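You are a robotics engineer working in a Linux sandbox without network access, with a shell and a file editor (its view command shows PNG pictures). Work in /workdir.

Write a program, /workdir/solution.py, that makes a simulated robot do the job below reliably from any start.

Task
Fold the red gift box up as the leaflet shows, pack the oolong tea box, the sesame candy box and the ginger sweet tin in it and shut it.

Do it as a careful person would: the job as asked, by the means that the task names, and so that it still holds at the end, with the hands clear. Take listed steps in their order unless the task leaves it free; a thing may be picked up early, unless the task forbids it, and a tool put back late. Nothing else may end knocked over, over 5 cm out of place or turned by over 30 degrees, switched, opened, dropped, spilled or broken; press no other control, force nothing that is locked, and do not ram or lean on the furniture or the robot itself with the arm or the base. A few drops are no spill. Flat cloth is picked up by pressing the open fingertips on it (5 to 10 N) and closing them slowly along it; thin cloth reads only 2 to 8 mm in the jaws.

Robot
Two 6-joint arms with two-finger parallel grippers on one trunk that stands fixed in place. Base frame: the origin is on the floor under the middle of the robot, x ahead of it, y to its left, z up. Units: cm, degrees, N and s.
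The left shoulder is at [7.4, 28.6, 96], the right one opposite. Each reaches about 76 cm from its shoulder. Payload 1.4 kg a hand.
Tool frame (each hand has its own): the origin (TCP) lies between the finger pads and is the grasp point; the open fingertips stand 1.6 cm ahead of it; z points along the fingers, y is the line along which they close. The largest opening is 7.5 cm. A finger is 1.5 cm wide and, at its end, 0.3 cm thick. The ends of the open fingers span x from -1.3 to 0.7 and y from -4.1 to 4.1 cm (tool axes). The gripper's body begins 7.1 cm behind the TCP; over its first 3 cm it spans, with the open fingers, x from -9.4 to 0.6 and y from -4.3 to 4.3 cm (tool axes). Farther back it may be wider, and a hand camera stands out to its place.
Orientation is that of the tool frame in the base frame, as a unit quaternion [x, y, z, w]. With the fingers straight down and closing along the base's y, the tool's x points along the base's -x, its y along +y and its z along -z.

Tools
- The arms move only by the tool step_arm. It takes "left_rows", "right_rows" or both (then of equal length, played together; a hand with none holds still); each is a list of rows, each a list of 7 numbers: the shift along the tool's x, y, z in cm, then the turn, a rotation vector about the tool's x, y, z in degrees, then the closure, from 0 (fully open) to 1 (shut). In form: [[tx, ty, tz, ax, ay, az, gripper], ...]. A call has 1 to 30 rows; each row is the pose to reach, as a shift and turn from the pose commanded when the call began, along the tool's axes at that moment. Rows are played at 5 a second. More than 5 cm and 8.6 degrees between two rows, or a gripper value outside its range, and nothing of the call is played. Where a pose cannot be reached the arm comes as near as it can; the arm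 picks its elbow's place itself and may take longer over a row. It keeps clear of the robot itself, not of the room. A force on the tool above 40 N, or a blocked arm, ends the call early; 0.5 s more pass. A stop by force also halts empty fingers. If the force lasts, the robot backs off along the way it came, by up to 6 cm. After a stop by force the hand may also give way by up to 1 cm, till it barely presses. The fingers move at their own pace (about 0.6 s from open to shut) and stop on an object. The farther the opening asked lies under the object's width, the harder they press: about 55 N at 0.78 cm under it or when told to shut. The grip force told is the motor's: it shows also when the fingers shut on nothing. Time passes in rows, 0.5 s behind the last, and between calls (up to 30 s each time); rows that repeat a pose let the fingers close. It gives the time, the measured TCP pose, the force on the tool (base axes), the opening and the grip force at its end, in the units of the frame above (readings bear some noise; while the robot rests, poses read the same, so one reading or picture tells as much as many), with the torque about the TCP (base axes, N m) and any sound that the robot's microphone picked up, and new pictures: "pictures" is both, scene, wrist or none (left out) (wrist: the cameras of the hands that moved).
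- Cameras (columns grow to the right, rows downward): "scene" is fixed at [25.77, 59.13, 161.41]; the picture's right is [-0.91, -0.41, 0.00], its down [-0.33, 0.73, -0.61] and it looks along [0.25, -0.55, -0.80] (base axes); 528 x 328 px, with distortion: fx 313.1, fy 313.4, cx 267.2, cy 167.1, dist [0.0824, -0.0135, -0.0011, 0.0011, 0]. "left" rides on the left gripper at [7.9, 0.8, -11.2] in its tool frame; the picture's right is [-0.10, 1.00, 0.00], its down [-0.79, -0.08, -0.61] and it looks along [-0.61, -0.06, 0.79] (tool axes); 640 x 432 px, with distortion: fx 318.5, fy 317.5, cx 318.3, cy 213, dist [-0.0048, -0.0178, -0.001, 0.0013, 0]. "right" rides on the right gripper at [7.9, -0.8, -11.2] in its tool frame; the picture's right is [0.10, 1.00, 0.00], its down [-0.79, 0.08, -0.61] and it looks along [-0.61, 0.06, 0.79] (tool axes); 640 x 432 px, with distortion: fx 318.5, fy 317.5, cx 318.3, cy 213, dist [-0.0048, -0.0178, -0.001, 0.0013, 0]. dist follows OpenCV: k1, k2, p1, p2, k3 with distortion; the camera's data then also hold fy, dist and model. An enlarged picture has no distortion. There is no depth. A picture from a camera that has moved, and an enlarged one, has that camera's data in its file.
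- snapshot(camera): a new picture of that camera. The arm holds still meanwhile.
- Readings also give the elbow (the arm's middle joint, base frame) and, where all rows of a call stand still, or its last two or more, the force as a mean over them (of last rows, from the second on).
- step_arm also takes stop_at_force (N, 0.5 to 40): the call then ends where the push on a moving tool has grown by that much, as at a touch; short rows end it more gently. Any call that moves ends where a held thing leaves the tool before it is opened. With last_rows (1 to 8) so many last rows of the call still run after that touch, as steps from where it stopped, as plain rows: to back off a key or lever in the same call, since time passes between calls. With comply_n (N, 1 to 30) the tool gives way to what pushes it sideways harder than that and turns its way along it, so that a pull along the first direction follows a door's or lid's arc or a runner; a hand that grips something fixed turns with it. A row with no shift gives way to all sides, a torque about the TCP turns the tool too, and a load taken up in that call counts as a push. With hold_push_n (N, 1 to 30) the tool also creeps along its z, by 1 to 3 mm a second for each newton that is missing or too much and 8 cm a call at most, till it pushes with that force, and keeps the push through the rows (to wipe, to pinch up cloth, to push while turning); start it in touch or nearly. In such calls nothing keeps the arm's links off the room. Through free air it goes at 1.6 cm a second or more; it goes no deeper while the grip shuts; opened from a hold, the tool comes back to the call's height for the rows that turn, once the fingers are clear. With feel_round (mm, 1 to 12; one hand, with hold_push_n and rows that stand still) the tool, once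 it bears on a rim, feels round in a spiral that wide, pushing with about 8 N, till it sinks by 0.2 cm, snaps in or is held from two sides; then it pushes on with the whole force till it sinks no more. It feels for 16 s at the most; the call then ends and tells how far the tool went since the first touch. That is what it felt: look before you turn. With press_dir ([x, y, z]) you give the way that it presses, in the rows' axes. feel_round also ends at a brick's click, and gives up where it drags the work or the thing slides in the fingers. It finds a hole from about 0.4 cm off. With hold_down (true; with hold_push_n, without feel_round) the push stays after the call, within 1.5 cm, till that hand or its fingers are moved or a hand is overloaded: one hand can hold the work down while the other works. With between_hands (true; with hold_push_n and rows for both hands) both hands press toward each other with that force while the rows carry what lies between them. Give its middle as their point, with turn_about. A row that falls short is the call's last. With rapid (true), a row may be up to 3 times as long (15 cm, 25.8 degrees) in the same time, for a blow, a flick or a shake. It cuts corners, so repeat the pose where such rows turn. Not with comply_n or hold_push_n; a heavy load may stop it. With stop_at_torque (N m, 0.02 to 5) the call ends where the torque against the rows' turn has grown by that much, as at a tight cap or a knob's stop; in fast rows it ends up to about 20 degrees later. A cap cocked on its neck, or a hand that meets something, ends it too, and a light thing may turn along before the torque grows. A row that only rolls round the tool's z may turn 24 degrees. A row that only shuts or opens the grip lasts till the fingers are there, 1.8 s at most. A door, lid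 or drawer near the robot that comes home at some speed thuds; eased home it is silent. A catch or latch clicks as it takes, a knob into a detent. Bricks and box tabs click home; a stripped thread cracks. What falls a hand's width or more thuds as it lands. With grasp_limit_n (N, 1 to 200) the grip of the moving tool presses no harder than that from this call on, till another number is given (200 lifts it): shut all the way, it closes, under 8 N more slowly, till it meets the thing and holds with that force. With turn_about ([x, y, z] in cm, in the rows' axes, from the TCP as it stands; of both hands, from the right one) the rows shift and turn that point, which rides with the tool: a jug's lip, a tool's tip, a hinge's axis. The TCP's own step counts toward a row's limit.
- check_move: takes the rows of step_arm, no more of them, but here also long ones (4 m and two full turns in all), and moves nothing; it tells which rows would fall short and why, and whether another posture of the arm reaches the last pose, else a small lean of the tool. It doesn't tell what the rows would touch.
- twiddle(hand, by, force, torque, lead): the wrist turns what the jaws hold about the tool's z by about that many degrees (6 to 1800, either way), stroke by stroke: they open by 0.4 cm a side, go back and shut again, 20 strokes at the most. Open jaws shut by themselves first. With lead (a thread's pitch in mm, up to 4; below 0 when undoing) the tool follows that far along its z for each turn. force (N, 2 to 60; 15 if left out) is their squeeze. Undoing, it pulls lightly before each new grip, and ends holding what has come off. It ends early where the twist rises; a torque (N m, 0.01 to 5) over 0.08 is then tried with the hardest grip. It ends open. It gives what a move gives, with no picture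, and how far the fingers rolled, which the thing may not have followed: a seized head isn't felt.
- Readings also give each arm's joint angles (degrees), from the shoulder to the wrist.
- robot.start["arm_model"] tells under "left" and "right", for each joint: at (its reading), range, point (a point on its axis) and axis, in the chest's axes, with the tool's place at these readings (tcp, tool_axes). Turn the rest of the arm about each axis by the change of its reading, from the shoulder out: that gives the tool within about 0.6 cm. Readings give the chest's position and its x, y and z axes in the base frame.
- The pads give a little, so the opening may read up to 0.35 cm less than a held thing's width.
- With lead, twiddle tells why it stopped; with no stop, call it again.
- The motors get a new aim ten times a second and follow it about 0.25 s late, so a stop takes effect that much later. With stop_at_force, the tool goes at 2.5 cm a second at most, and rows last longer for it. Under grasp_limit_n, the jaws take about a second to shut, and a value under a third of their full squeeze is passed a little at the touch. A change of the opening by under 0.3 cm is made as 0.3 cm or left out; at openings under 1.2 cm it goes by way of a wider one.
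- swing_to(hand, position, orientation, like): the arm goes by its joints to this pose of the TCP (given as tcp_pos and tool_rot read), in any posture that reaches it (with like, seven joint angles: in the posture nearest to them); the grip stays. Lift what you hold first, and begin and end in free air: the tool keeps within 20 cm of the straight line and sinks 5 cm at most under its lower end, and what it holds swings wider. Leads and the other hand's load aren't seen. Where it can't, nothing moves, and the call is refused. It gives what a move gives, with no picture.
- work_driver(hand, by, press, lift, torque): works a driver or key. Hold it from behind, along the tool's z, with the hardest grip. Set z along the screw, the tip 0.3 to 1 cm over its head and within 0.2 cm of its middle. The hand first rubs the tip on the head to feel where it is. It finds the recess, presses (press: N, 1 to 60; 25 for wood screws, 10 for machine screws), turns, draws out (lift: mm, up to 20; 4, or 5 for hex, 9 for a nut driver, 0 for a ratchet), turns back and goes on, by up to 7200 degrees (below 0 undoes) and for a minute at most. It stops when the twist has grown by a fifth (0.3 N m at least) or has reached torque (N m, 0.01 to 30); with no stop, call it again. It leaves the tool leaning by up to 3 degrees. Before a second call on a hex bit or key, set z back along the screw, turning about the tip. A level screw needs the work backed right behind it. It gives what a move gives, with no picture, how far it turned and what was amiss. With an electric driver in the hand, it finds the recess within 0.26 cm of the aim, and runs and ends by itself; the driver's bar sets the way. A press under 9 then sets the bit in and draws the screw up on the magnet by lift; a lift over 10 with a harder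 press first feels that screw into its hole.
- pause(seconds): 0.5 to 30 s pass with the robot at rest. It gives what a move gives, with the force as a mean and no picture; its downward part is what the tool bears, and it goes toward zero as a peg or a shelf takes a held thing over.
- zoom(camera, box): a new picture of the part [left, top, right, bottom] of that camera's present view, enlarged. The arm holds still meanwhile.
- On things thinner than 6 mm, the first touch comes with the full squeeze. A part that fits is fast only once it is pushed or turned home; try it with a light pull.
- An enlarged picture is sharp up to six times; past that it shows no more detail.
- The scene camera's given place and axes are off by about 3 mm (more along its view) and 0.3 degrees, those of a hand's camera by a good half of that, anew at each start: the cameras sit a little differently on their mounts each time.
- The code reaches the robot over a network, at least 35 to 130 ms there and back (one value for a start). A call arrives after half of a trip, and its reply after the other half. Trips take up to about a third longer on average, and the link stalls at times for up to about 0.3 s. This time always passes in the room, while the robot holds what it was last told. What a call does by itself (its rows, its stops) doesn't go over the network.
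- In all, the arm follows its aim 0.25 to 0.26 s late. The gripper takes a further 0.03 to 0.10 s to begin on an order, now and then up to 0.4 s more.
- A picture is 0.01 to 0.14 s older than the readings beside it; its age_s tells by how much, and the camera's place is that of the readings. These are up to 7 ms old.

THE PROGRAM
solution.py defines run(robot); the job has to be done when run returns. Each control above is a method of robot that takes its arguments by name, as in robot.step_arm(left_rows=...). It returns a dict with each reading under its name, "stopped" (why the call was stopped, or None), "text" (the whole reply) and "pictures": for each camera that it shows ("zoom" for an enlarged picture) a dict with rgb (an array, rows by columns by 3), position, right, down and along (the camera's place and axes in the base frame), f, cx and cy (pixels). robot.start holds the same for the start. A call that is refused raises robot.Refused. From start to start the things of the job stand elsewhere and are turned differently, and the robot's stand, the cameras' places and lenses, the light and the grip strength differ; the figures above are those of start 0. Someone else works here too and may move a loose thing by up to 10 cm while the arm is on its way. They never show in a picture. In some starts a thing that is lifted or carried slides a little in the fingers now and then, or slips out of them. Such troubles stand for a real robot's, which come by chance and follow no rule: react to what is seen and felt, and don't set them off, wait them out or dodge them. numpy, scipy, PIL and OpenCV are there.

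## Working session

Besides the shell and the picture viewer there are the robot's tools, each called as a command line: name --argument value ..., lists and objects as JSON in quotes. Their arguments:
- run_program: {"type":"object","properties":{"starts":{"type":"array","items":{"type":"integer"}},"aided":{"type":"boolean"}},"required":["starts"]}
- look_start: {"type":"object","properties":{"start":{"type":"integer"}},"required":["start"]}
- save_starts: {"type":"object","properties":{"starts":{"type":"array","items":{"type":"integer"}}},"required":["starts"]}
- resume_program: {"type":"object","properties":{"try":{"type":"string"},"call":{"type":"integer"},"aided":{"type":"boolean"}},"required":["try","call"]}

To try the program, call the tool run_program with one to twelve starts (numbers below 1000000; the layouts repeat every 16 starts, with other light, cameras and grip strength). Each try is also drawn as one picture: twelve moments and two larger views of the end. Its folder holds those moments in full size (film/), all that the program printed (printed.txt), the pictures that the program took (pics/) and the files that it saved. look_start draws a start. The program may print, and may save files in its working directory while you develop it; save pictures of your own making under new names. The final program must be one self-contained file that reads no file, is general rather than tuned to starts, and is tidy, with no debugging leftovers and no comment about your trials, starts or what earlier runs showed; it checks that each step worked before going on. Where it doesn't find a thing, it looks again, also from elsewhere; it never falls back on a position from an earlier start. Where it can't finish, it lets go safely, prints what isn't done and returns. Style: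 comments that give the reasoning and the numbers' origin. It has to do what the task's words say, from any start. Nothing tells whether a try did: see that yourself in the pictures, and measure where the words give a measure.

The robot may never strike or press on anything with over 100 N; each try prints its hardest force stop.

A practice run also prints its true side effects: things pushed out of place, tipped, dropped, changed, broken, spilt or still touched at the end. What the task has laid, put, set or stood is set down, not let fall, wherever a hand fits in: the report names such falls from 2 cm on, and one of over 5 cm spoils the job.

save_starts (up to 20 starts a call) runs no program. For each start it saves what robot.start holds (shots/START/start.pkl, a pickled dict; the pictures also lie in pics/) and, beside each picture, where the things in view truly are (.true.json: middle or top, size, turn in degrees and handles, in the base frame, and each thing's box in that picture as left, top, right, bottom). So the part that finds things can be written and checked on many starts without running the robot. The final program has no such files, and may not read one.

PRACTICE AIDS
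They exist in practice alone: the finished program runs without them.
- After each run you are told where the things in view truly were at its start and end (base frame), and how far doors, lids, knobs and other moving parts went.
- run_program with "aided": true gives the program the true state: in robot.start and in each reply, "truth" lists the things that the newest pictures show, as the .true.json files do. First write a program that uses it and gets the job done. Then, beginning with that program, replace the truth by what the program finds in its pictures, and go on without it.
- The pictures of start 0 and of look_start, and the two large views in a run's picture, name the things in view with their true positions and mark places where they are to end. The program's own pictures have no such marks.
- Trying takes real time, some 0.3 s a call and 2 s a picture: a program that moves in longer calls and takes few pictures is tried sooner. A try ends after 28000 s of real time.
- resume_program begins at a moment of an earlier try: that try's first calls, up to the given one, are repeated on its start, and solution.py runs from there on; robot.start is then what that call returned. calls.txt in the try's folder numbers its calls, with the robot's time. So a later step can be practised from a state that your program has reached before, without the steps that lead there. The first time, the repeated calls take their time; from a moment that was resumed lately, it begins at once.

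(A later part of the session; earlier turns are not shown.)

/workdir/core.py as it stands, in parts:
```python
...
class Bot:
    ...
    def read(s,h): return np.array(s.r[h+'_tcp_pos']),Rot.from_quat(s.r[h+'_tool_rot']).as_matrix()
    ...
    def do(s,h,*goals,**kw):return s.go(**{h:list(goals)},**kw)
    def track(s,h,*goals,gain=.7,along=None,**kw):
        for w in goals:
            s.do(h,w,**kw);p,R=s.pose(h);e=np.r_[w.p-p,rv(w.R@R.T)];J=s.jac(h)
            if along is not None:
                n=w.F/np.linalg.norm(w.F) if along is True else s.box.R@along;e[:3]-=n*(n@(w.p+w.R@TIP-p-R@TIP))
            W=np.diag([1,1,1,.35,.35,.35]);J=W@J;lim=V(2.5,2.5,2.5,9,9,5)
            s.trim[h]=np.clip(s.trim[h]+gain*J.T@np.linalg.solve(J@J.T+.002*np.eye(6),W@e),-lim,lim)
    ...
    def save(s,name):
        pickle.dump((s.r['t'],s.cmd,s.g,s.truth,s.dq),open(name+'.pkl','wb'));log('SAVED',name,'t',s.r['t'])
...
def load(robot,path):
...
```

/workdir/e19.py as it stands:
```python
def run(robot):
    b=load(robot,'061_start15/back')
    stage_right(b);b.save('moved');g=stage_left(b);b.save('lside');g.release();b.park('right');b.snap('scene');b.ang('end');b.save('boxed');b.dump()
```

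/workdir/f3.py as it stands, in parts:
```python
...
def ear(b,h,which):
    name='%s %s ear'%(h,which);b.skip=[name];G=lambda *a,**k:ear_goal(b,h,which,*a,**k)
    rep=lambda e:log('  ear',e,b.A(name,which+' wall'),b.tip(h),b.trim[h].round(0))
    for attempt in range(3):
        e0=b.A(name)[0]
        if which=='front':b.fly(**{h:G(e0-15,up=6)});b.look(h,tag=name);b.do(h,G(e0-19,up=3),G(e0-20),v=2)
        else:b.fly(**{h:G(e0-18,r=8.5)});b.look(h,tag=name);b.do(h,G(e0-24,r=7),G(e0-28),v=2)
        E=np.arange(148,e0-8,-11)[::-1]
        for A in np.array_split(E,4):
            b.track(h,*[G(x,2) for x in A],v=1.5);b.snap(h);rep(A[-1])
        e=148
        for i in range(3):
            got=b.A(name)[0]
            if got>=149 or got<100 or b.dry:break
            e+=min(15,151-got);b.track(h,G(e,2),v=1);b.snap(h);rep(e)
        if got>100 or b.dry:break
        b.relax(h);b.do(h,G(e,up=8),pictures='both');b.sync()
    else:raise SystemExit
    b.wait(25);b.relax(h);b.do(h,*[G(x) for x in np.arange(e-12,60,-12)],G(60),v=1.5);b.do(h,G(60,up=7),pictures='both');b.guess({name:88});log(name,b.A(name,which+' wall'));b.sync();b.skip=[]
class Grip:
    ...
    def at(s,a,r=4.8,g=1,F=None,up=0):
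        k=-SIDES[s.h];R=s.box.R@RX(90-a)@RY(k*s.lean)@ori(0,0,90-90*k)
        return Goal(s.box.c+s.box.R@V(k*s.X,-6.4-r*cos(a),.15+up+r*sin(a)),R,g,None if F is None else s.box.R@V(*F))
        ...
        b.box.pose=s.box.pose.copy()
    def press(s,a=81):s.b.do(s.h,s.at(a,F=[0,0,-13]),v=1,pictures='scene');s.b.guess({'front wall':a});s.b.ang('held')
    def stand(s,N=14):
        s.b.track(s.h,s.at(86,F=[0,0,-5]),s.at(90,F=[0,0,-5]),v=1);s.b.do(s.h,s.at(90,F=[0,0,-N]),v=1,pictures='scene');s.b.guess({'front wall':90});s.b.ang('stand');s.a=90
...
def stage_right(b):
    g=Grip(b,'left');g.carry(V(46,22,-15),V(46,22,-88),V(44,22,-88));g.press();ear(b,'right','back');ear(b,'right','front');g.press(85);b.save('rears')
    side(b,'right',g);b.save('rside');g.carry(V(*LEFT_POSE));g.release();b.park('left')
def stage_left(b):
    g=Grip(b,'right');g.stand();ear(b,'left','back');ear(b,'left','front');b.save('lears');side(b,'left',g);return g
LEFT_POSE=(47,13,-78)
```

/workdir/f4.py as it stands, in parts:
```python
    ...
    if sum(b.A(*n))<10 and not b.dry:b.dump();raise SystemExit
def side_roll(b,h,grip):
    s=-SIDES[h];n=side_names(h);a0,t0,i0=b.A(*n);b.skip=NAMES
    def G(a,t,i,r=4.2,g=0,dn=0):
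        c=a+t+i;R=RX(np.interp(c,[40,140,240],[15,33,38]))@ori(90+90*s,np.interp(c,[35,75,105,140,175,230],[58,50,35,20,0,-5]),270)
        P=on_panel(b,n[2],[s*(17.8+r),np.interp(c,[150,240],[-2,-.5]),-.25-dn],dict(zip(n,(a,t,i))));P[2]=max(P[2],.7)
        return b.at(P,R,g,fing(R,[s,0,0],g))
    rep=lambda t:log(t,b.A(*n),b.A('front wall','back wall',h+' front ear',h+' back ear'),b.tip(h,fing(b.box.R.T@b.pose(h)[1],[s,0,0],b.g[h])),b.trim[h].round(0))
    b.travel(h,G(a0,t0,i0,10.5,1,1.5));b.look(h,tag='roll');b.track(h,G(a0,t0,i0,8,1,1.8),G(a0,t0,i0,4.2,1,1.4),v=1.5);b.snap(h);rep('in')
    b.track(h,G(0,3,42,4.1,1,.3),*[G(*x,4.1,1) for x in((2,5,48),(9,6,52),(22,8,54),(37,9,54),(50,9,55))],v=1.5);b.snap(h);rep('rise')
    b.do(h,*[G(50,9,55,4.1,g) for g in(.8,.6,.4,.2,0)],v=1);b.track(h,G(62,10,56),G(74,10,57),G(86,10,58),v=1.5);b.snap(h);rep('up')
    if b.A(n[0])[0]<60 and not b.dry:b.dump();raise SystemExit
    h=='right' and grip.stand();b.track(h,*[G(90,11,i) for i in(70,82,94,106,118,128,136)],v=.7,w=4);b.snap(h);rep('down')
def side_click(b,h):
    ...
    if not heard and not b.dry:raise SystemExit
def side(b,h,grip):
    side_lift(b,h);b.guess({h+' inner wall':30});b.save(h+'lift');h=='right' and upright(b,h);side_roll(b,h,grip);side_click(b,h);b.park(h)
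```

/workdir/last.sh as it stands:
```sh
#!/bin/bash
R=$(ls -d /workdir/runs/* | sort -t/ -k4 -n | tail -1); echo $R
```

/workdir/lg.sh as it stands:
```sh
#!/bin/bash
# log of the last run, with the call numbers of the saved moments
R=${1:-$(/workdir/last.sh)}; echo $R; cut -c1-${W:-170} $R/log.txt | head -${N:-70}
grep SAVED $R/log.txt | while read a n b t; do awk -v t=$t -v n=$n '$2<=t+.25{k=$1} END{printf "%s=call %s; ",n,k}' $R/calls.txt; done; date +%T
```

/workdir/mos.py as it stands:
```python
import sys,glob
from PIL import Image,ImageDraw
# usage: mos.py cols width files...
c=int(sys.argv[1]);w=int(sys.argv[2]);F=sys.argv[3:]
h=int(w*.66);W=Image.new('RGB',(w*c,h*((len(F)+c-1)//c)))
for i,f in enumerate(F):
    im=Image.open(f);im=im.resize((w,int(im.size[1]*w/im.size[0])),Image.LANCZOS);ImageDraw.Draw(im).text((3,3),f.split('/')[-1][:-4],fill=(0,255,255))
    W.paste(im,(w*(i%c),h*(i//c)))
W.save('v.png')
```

```bash
cd /workdir
python3 - <<'E'
s=open('f3.py').read()
s=s.replace("E=np.arange(141,e0-8,-11)[::-1]","E=np.arange(148,e0-8,-11)[::-1]").replace("        e=141\n","        e=148\n").replace("if got>140 or got<100","if got>=149 or got<100").replace("e+=min(15,144-got)","e+=min(15,151-got)")
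s=s.replace("g.stand();b.save('rears')\n    side(b,'right')","g.press(85);b.save('rears')\n    side(b,'right',g)").replace("side(b,'left')","side(b,'left',g)")
s=s.replace("def press(s,a=81):s.b.do(s.h,s.at(a,F=[0,0,-10])","def press(s,a=81):s.b.do(s.h,s.at(a,F=[0,0,-13])")
open('f3.py','w').write(s)
s=open('f4.py').read()
s=s.replace("def side_roll(b,h):","def side_roll(b,h,grip):").replace("def side(b,h):","def side(b,h,grip):").replace("side_roll(b,h);","side_roll(b,h,grip);")
s=s.replace("    b.track(h,*[G(90,11,i)","    h=='right' and grip.stand();b.track(h,*[G(90,11,i)")
open('f4.py','w').write(s)
E
./mk.sh f1.py f2.py f3.py f4.py e19.py; FROM=061_start15/back python3 fake.py 15
```

```text
call 1 ['left'] elbow 44 lim 1 arms 26.8 body 8.0 8.7 tuck flap/0 b.fly(**{h:s.at(a,12,.4)});b.look(h,tag='grip');s.box=b.box.copy();b.d
call 124 ['left'] elbow 67 lim 1 arms 20.6 body 15.1 4.6 left lid wing/6 else:b.fly(**{h:G(e0-18,r=8.5)});b.look(h,tag=name);b.do(h,G(e0-24,r=7
 dry run ok
```

resume_program --try "061_start15" --call 173 --aided true

```text
start 15: the program ran to its end; ended at 481 s after 120 calls; force stops 0; side effects: gift box front is still touched; gift box right inner is still touched; picture: runs/063_start15/film.png
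truly, at the start (base frame, cm): red gift box middle [48.7, 10.7, 74.1], turned 4.0 degrees; oolong tea box middle [50.7, -26.3, 75.5], turned 30.0 degrees; red gift box inside top [48.7, 11.1, 74.3], turned 4.0 degrees; sesame candy box middle [46.9, -19.7, 75.3], turned 30.0 degrees; ginger sweet tin middle [43.0, -12.9, 75.3], turned 30.0 degrees; red gift box left wall top middle [31.3, 9.5, 74.1], turned to 0.0 degrees (shut 90.0, open 0.0); red gift box left outer wall middle [35.0, 9.7, 74.1], turned to 0.0 degrees (shut 90.0, open 0.0); red gift box left inner wall middle [27.6, 9.2, 74.1], turned to 0.0 degrees (shut 90.0, open 0.0); red gift box left back ear middle [35.2, 19.4, 74.1], turned to 0.0 degrees (shut 90.0, open 0.0); red gift box left front ear middle [36.6, 0.1, 74.1], turned to -0.0 degrees (shut 90.0, open 0.0); red gift box left lid wing middle [35.6, 29.3, 74.1], turned to 0.0 degrees (shut 90.0, open 0.0); red gift box back wall middle [48.0, 20.5, 74.1], turned to -0.0 degrees (shut 90.0, open 0.0); red gift box front wall middle [49.4, 1.0, 74.1], turned to 0.0 degrees (shut 90.0, open 0.0); red gift box lid middle [47.3, 30.1, 74.1], turned to 0.0 degrees (shut 90.0, open 0.0); red gift box right outer wall middle [62.4, 11.7, 74.1], turned to 0.0 degrees (shut 90.0, open 0.0); red gift box right back ear middle [60.9, 21.3, 74.1], turned to 0.0 degrees (shut 90.0, open 0.0)
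truly, at the end (base frame, cm): red gift box middle [45.2, 26.0, 74.2], turned -81.0 degrees; oolong tea box middle [50.7, -26.2, 75.5], turned 30.0 degrees; red gift box inside top [45.6, 26.1, 74.3], turned -81.0 degrees; sesame candy box middle [46.9, -19.7, 75.3], turned 30.0 degrees; ginger sweet tin middle [43.5, -10.9, 75.3], turned 41.0 degrees; red gift box right inner wall middle [47.5, 10.9, 81.9], turned to 57.5 degrees (shut 90.0, open 0.0); red gift box left front ear middle [35.6, 37.4, 77.3], turned to -19.5 degrees (shut 90.0, open 0.0); red gift box right wall top middle [47.6, 10.1, 78.4], turned to 13.1 degrees (shut 90.0, open 0.0); red gift box front wall middle [38.5, 24.9, 77.5], turned to 83.7 degrees (shut 90.0, open 0.0); red gift box right outer wall middle [47.2, 13.1, 76.2], turned to 36.3 degrees (shut 90.0, open 0.0); red gift box right front ear middle [42.9, 15.5, 77.7], turned to 89.6 degrees (shut 90.0, open 0.0); red gift box left outer wall middle [43.0, 39.6, 74.2], turned to 0.2 degrees (shut 90.0, open 0.0); red gift box right lid wing middle [52.3, 15.2, 87.2], turned to 6.2 degrees (shut 90.0, open 0.0); red gift box right back ear middle [50.3, 16.7, 77.5], turned to 90.4 degrees (shut 90.0, open 0.0); red gift box left wall top middle [42.4, 43.3, 74.2], turned to -0.0 degrees (shut 90.0, open 0.0); red gift box back wall middle [51.6, 27.0, 77.6], turned to 88.0 degrees (shut 90.0, open 0.0)
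truly, parts that move: red gift box left wall top turns from 90 (shut) to 0 (open) degrees: 0 at the start, 0 to 0 on the way, -0 at the end; red gift box left outer wall turns from 90 (shut) to 0 (open) degrees: 0 at the start, 0 to 1.1 on the way, 0.2 at the end; red gift box left inner wall turns from 90 (shut) to 0 (open) degrees: 0 at the start, 0 to 0 on the way, -0 at the end; red gift box left back ear turns from 90 (shut) to 0 (open) degrees: 0 at the start, -19.5 to 0 on the way, -19.4 at the end; red gift box left front ear turns from 90 (shut) to 0 (open) degrees: -0 at the start, -19.6 to -0 on the way, -19.5 at the end; red gift box left lid wing turns from 90 (shut) to 0 (open) degrees: 0 at the start, 0 to 0 on the way, 0 at the end; red gift box back wall turns from 90 (shut) to 0 (open) degrees: -0 at the start, -0 to 93.5 on the way, 88 at the end; red gift box front wall turns from 90 (shut) to 0 (open) degrees: 0 at the start, 0 to 89.4 on the way, 83.7 at the end
```

```bash
cd /workdir; W=150 N=160 ./lg.sh | grep -v "  reg" | grep -v "  ear [0-9][0-9] "
```

```text
/workdir/runs/063_start15
resume 291.8 291.8
grip t 306.6 l tip [-5.56 -6.77  3.92] F [0. 1. 2.] w 0.24
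   BOX held 318.3 [44.3, 22.4, 74.2] -87.0 0 Lbackear=-20 Lfrontear=-20 back=88 front=80 lid=11 ~Rbackear=-20 tuckflap=3 Rfrontear=-20
  ear 104 [107, 86] [9.72 2.64 4.08] [-0. -0.  0.  1.  1. -0.]
  ear 148 [144, 78] [6.72 3.96 4.4 ] [ 0.  0.  0.  1. -0. -0.]
  ear 155 [147, 76] [6.56 4.3  4.13] [ 0.  0.  0.  1. -1. -0.]
  ear 159 [151, 76] [6.19 4.53 4.25] [ 0.  0.  0.  1. -1. -1.]
right back ear [91, 76]
  ear 104 [103, 80] [ 9.8  -2.97  4.73] [-1.  1. -0.  1.  1.  0.]
  ear 148 [146, 80] [ 6.58 -4.38  4.39] [-0. -1.  0. -1.  1. -0.]
  ear 153 [149, 80] [ 6.44 -4.54  4.4 ] [-0. -1.  0. -1.  1. -0.]
right front ear [90, 80]
   BOX held 421.7 [44.4, 22.5, 74.2] -87.0 0 ~Lbackear=-20 Lfrontear=-20 back=76 front=84 ~lid=11 Rbackear=91 ~tuckflap=3 Rfrontear=90
SAVED rears t 421.7
pushed [0, 0, 0] [24.73 -2.09  0.26] [5. 4. 3.] [0. 0. 0. 0. 0. 0.]
30 [0, 14, 14] [23.37 -1.61  3.85] [6. 6. 2.] [ 0.3  0.3  0.3  0.9 -0.5  0.7]
45 [0, 15, 31] [22.23 -1.73  5.46] [6. 4. 5.] [ 0.4 -0.3  1.1  1.3 -1.3  0.9]
58 [0, 12, 48] [20.98 -1.78  6.46] [4. 5. 6.] [ 0.4 -0.6  0.9  2.7 -2.5  1.1]
set [0, 0, 26] [28.84 -2.17  4.4 ] [ 2. -4. -0.] [0. 0. 0. 0. 0. 0.]
SAVED rightlift t 448.3
  up 90 [92, 11, 0]
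  up 94 [92, 11, 2]
  up 98 [92, 11, 7]
   BOX upright 464.8 [44.5, 23.1, 74.2] -86.0 0 Lbackear=-19 Lfrontear=-20 back=91 front=84 lid=12 Rbackear=91 ~tuckflap=3 Rfrontear=90 ~Rinner=26
in [0, 0, 26] [84, 91, 90, 91] [22.44 -1.11  1.73] [ 1.  1. -0.  0.  0.  0.]
rise [44, 9, 44] [84, 91, 90, 91] [15.07 -2.    9.34] [ 1. -0. -1. -2. -1.  1.]
up [36, 13, 58] [84, 88, 90, 90] [11.88  0.01  8.88] [ 2.  1. -2. -9. -9.  4.]
rears=call 241; rightlift=call 263; 18:21:01
```

```bash
cd /workdir; P=runs/063_start15; ls $P/film | tail -3; ls $P/pics/*.png | tail -5 | xargs -n1 basename | tr '\n' ' '; python3 mos.py 2 520 $(ls $P/pics/*right.png | tail -3) $P/film/$(ls $P/film | tail -1); python3 - <<'E'
from pl import *
f=open('runs/063_start15/states.pkl','rb');L=[]
while f.peek(1):L.append(pickle.load(f))
for x in L[-20:]:print(x[0],x[1]['right'][0],x[2]['right'],x[3]['ginger sweet tin']['centre'],x[3]['red gift box']['centre'],x[4]['right'].round(1))
E
```

```text
09_456s.png
10_465s.png
11_481s.png
314_scene.png 316_right.png 319_right.png 326_right.png 331_right.png 451.7 [55.89 10.39 88.44] 1 [43.0, -12.9, 75.3] [44.4, 23.1, 74.2] [-0.7 -1.4  2.6 -1.  -2.1 -0.3]
452.9 [53.08 10.48 88.5 ] 1 [43.0, -12.9, 75.3] [44.4, 23.1, 74.1] [-0.7 -1.4  2.6 -1.  -2.1 -0.3]
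453.8 [51.67 10.82 89.22] 1 [43.0, -12.9, 75.3] [44.5, 23.1, 74.2] [-0.7 -1.4  2.6 -1.  -2.1 -0.3]
454.8 [50.32 11.19 89.98] 1 [43.0, -12.9, 75.3] [44.4, 23.1, 74.5] [-0.7 -1.4  2.6 -1.  -2.1 -0.3]
455.8 [49.3  11.55 90.29] 1 [43.0, -12.9, 75.3] [44.4, 23.1, 74.6] [-0.7 -1.4  2.6 -1.  -2.1 -0.3]
456.8 [48.07 11.92 90.32] 1 [43.0, -12.9, 75.3] [44.4, 23.1, 74.8] [-0.7 -1.4  2.6 -1.  -2.1 -0.3]
464.8 [54.1   5.29 91.65] 1 [43.0, -12.9, 75.3] [44.5, 23.1, 74.2] [-0.7 -1.4  2.6 -1.  -2.1 -0.3]
467.4 [45.17 -5.94 77.35] 1 [43.0, -12.9, 75.3] [44.5, 23.1, 74.2] [-0.7 -1.4  2.6 -1.  -2.1 -0.3]
468.5 [44.62 -3.94 75.78] 1 [43.0, -12.9, 75.3] [44.5, 23.1, 74.2] [-0.6 -1.5  2.2 -1.4 -1.7  0.3]
469.7 [44.45 -0.16 74.59] 1 [43.6, -10.9, 75.3] [44.5, 23.1, 74.2] [-0.6 -1.5  2.2 -1.4 -1.7  0.3]
470.7 [43.75  1.12 75.97] 1 [43.5, -10.9, 75.3] [44.5, 23.1, 74.2] [-0.6 -1.5  2.2 -1.4 -1.7  0.3]
471.7 [43.99  2.03 77.95] 1 [43.5, -10.9, 75.3] [44.5, 23.1, 74.2] [-0.6 -1.5  2.2 -1.4 -1.7  0.3]
472.7 [44.09  2.93 79.76] 1 [43.5, -10.9, 75.3] [44.5, 23.1, 74.2] [-0.6 -1.5  2.2 -1.4 -1.7  0.3]
473.6 [43.92  4.67 82.19] 1 [43.5, -10.9, 75.3] [44.5, 23.1, 74.2] [-0.6 -1.5  2.2 -1.4 -1.7  0.3]
474.8 [43.56  7.31 84.49] 1 [43.5, -10.9, 75.3] [44.5, 23.1, 74.2] [-0.6 -1.5  2.2 -1.4 -1.7  0.3]
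475.8 [43.24  9.67 85.56] 1 [43.5, -10.9, 75.3] [44.5, 23.1, 74.1] [-0.6 -1.5  2.2 -1.4 -1.7  0.3]
477.4 [44.46  7.46 84.12] 0 [43.5, -10.9, 75.3] [44.6, 23.7, 74.2] [-0.6 -1.5  2.2 -1.4 -1.7  0.3]
478.5 [43.92  9.75 85.03] 0 [43.5, -10.9, 75.3] [44.7, 23.8, 74.1] [-0.6 -1.5  2.2 -1.4 -1.7  0.3]
479.8 [42.51 13.99 85.69] 0 [43.5, -10.9, 75.3] [45.0, 24.9, 74.1] [-0.6 -1.5  2.2 -1.4 -1.7  0.3]
481.0 [41.22 17.85 85.71] 0 [43.5, -10.9, 75.3] [45.2, 26.0, 74.1] [-0.6 -1.5  2.2 -1.4 -1.7  0.3]
```

View /workdir/v.png

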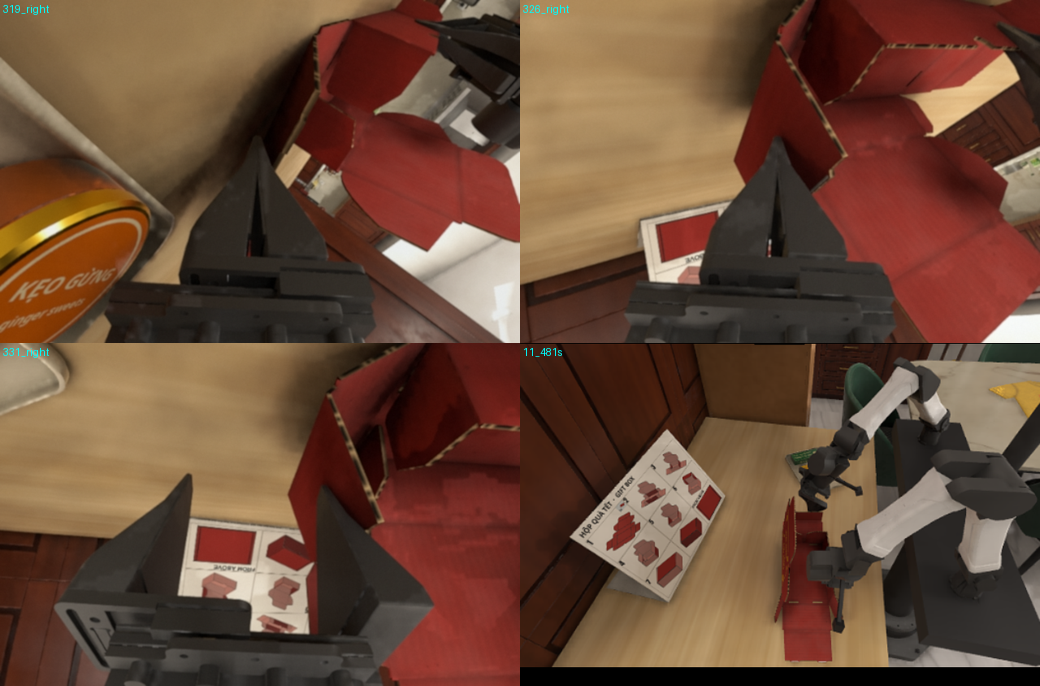

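```bash
cd /workdir; ls; wc -l arm0.py core.py vis.py f1.py f2.py f3.py f4.py e19.py
```

```text
__pycache__
all_scene.png
arm0.py
body.pkl
box.py
c1.py
coll.py
core.py
dump.py
e1.py
e10.py
e11.py
e12.py
e13.py
e14.py
e15.py
e16.py
e17.py
e18.py
e19.py
e2.py
e3.py
e4.py
e5.py
e6.py
e7.py
e8.py
e9.py
f1.py
f2.py
f3.py
f4.py
fake.py
geo.py
kin.py
last.sh
lay.py
leaf_all.png
lg.sh
lib0.py
mk.sh
model0.py
mos.py
p1.py
p10.py
p2.py
p3.py
p4.py
p5.py
p6.py
p7.py
p8.py
p9.py
pics
pl.py
plan.py
probe1.pkl
probe2.pkl
rect.png
rect.py
runs
shots
solution.py
start0
t1.py
t2.py
t3.py
t4.py
top.py
v.png
vis.py
    1 arm0.py
  263 core.py
  145 vis.py
   28 f1.py
   48 f2.py
   58 f3.py
   55 f4.py
    3 e19.py
  601 total
```

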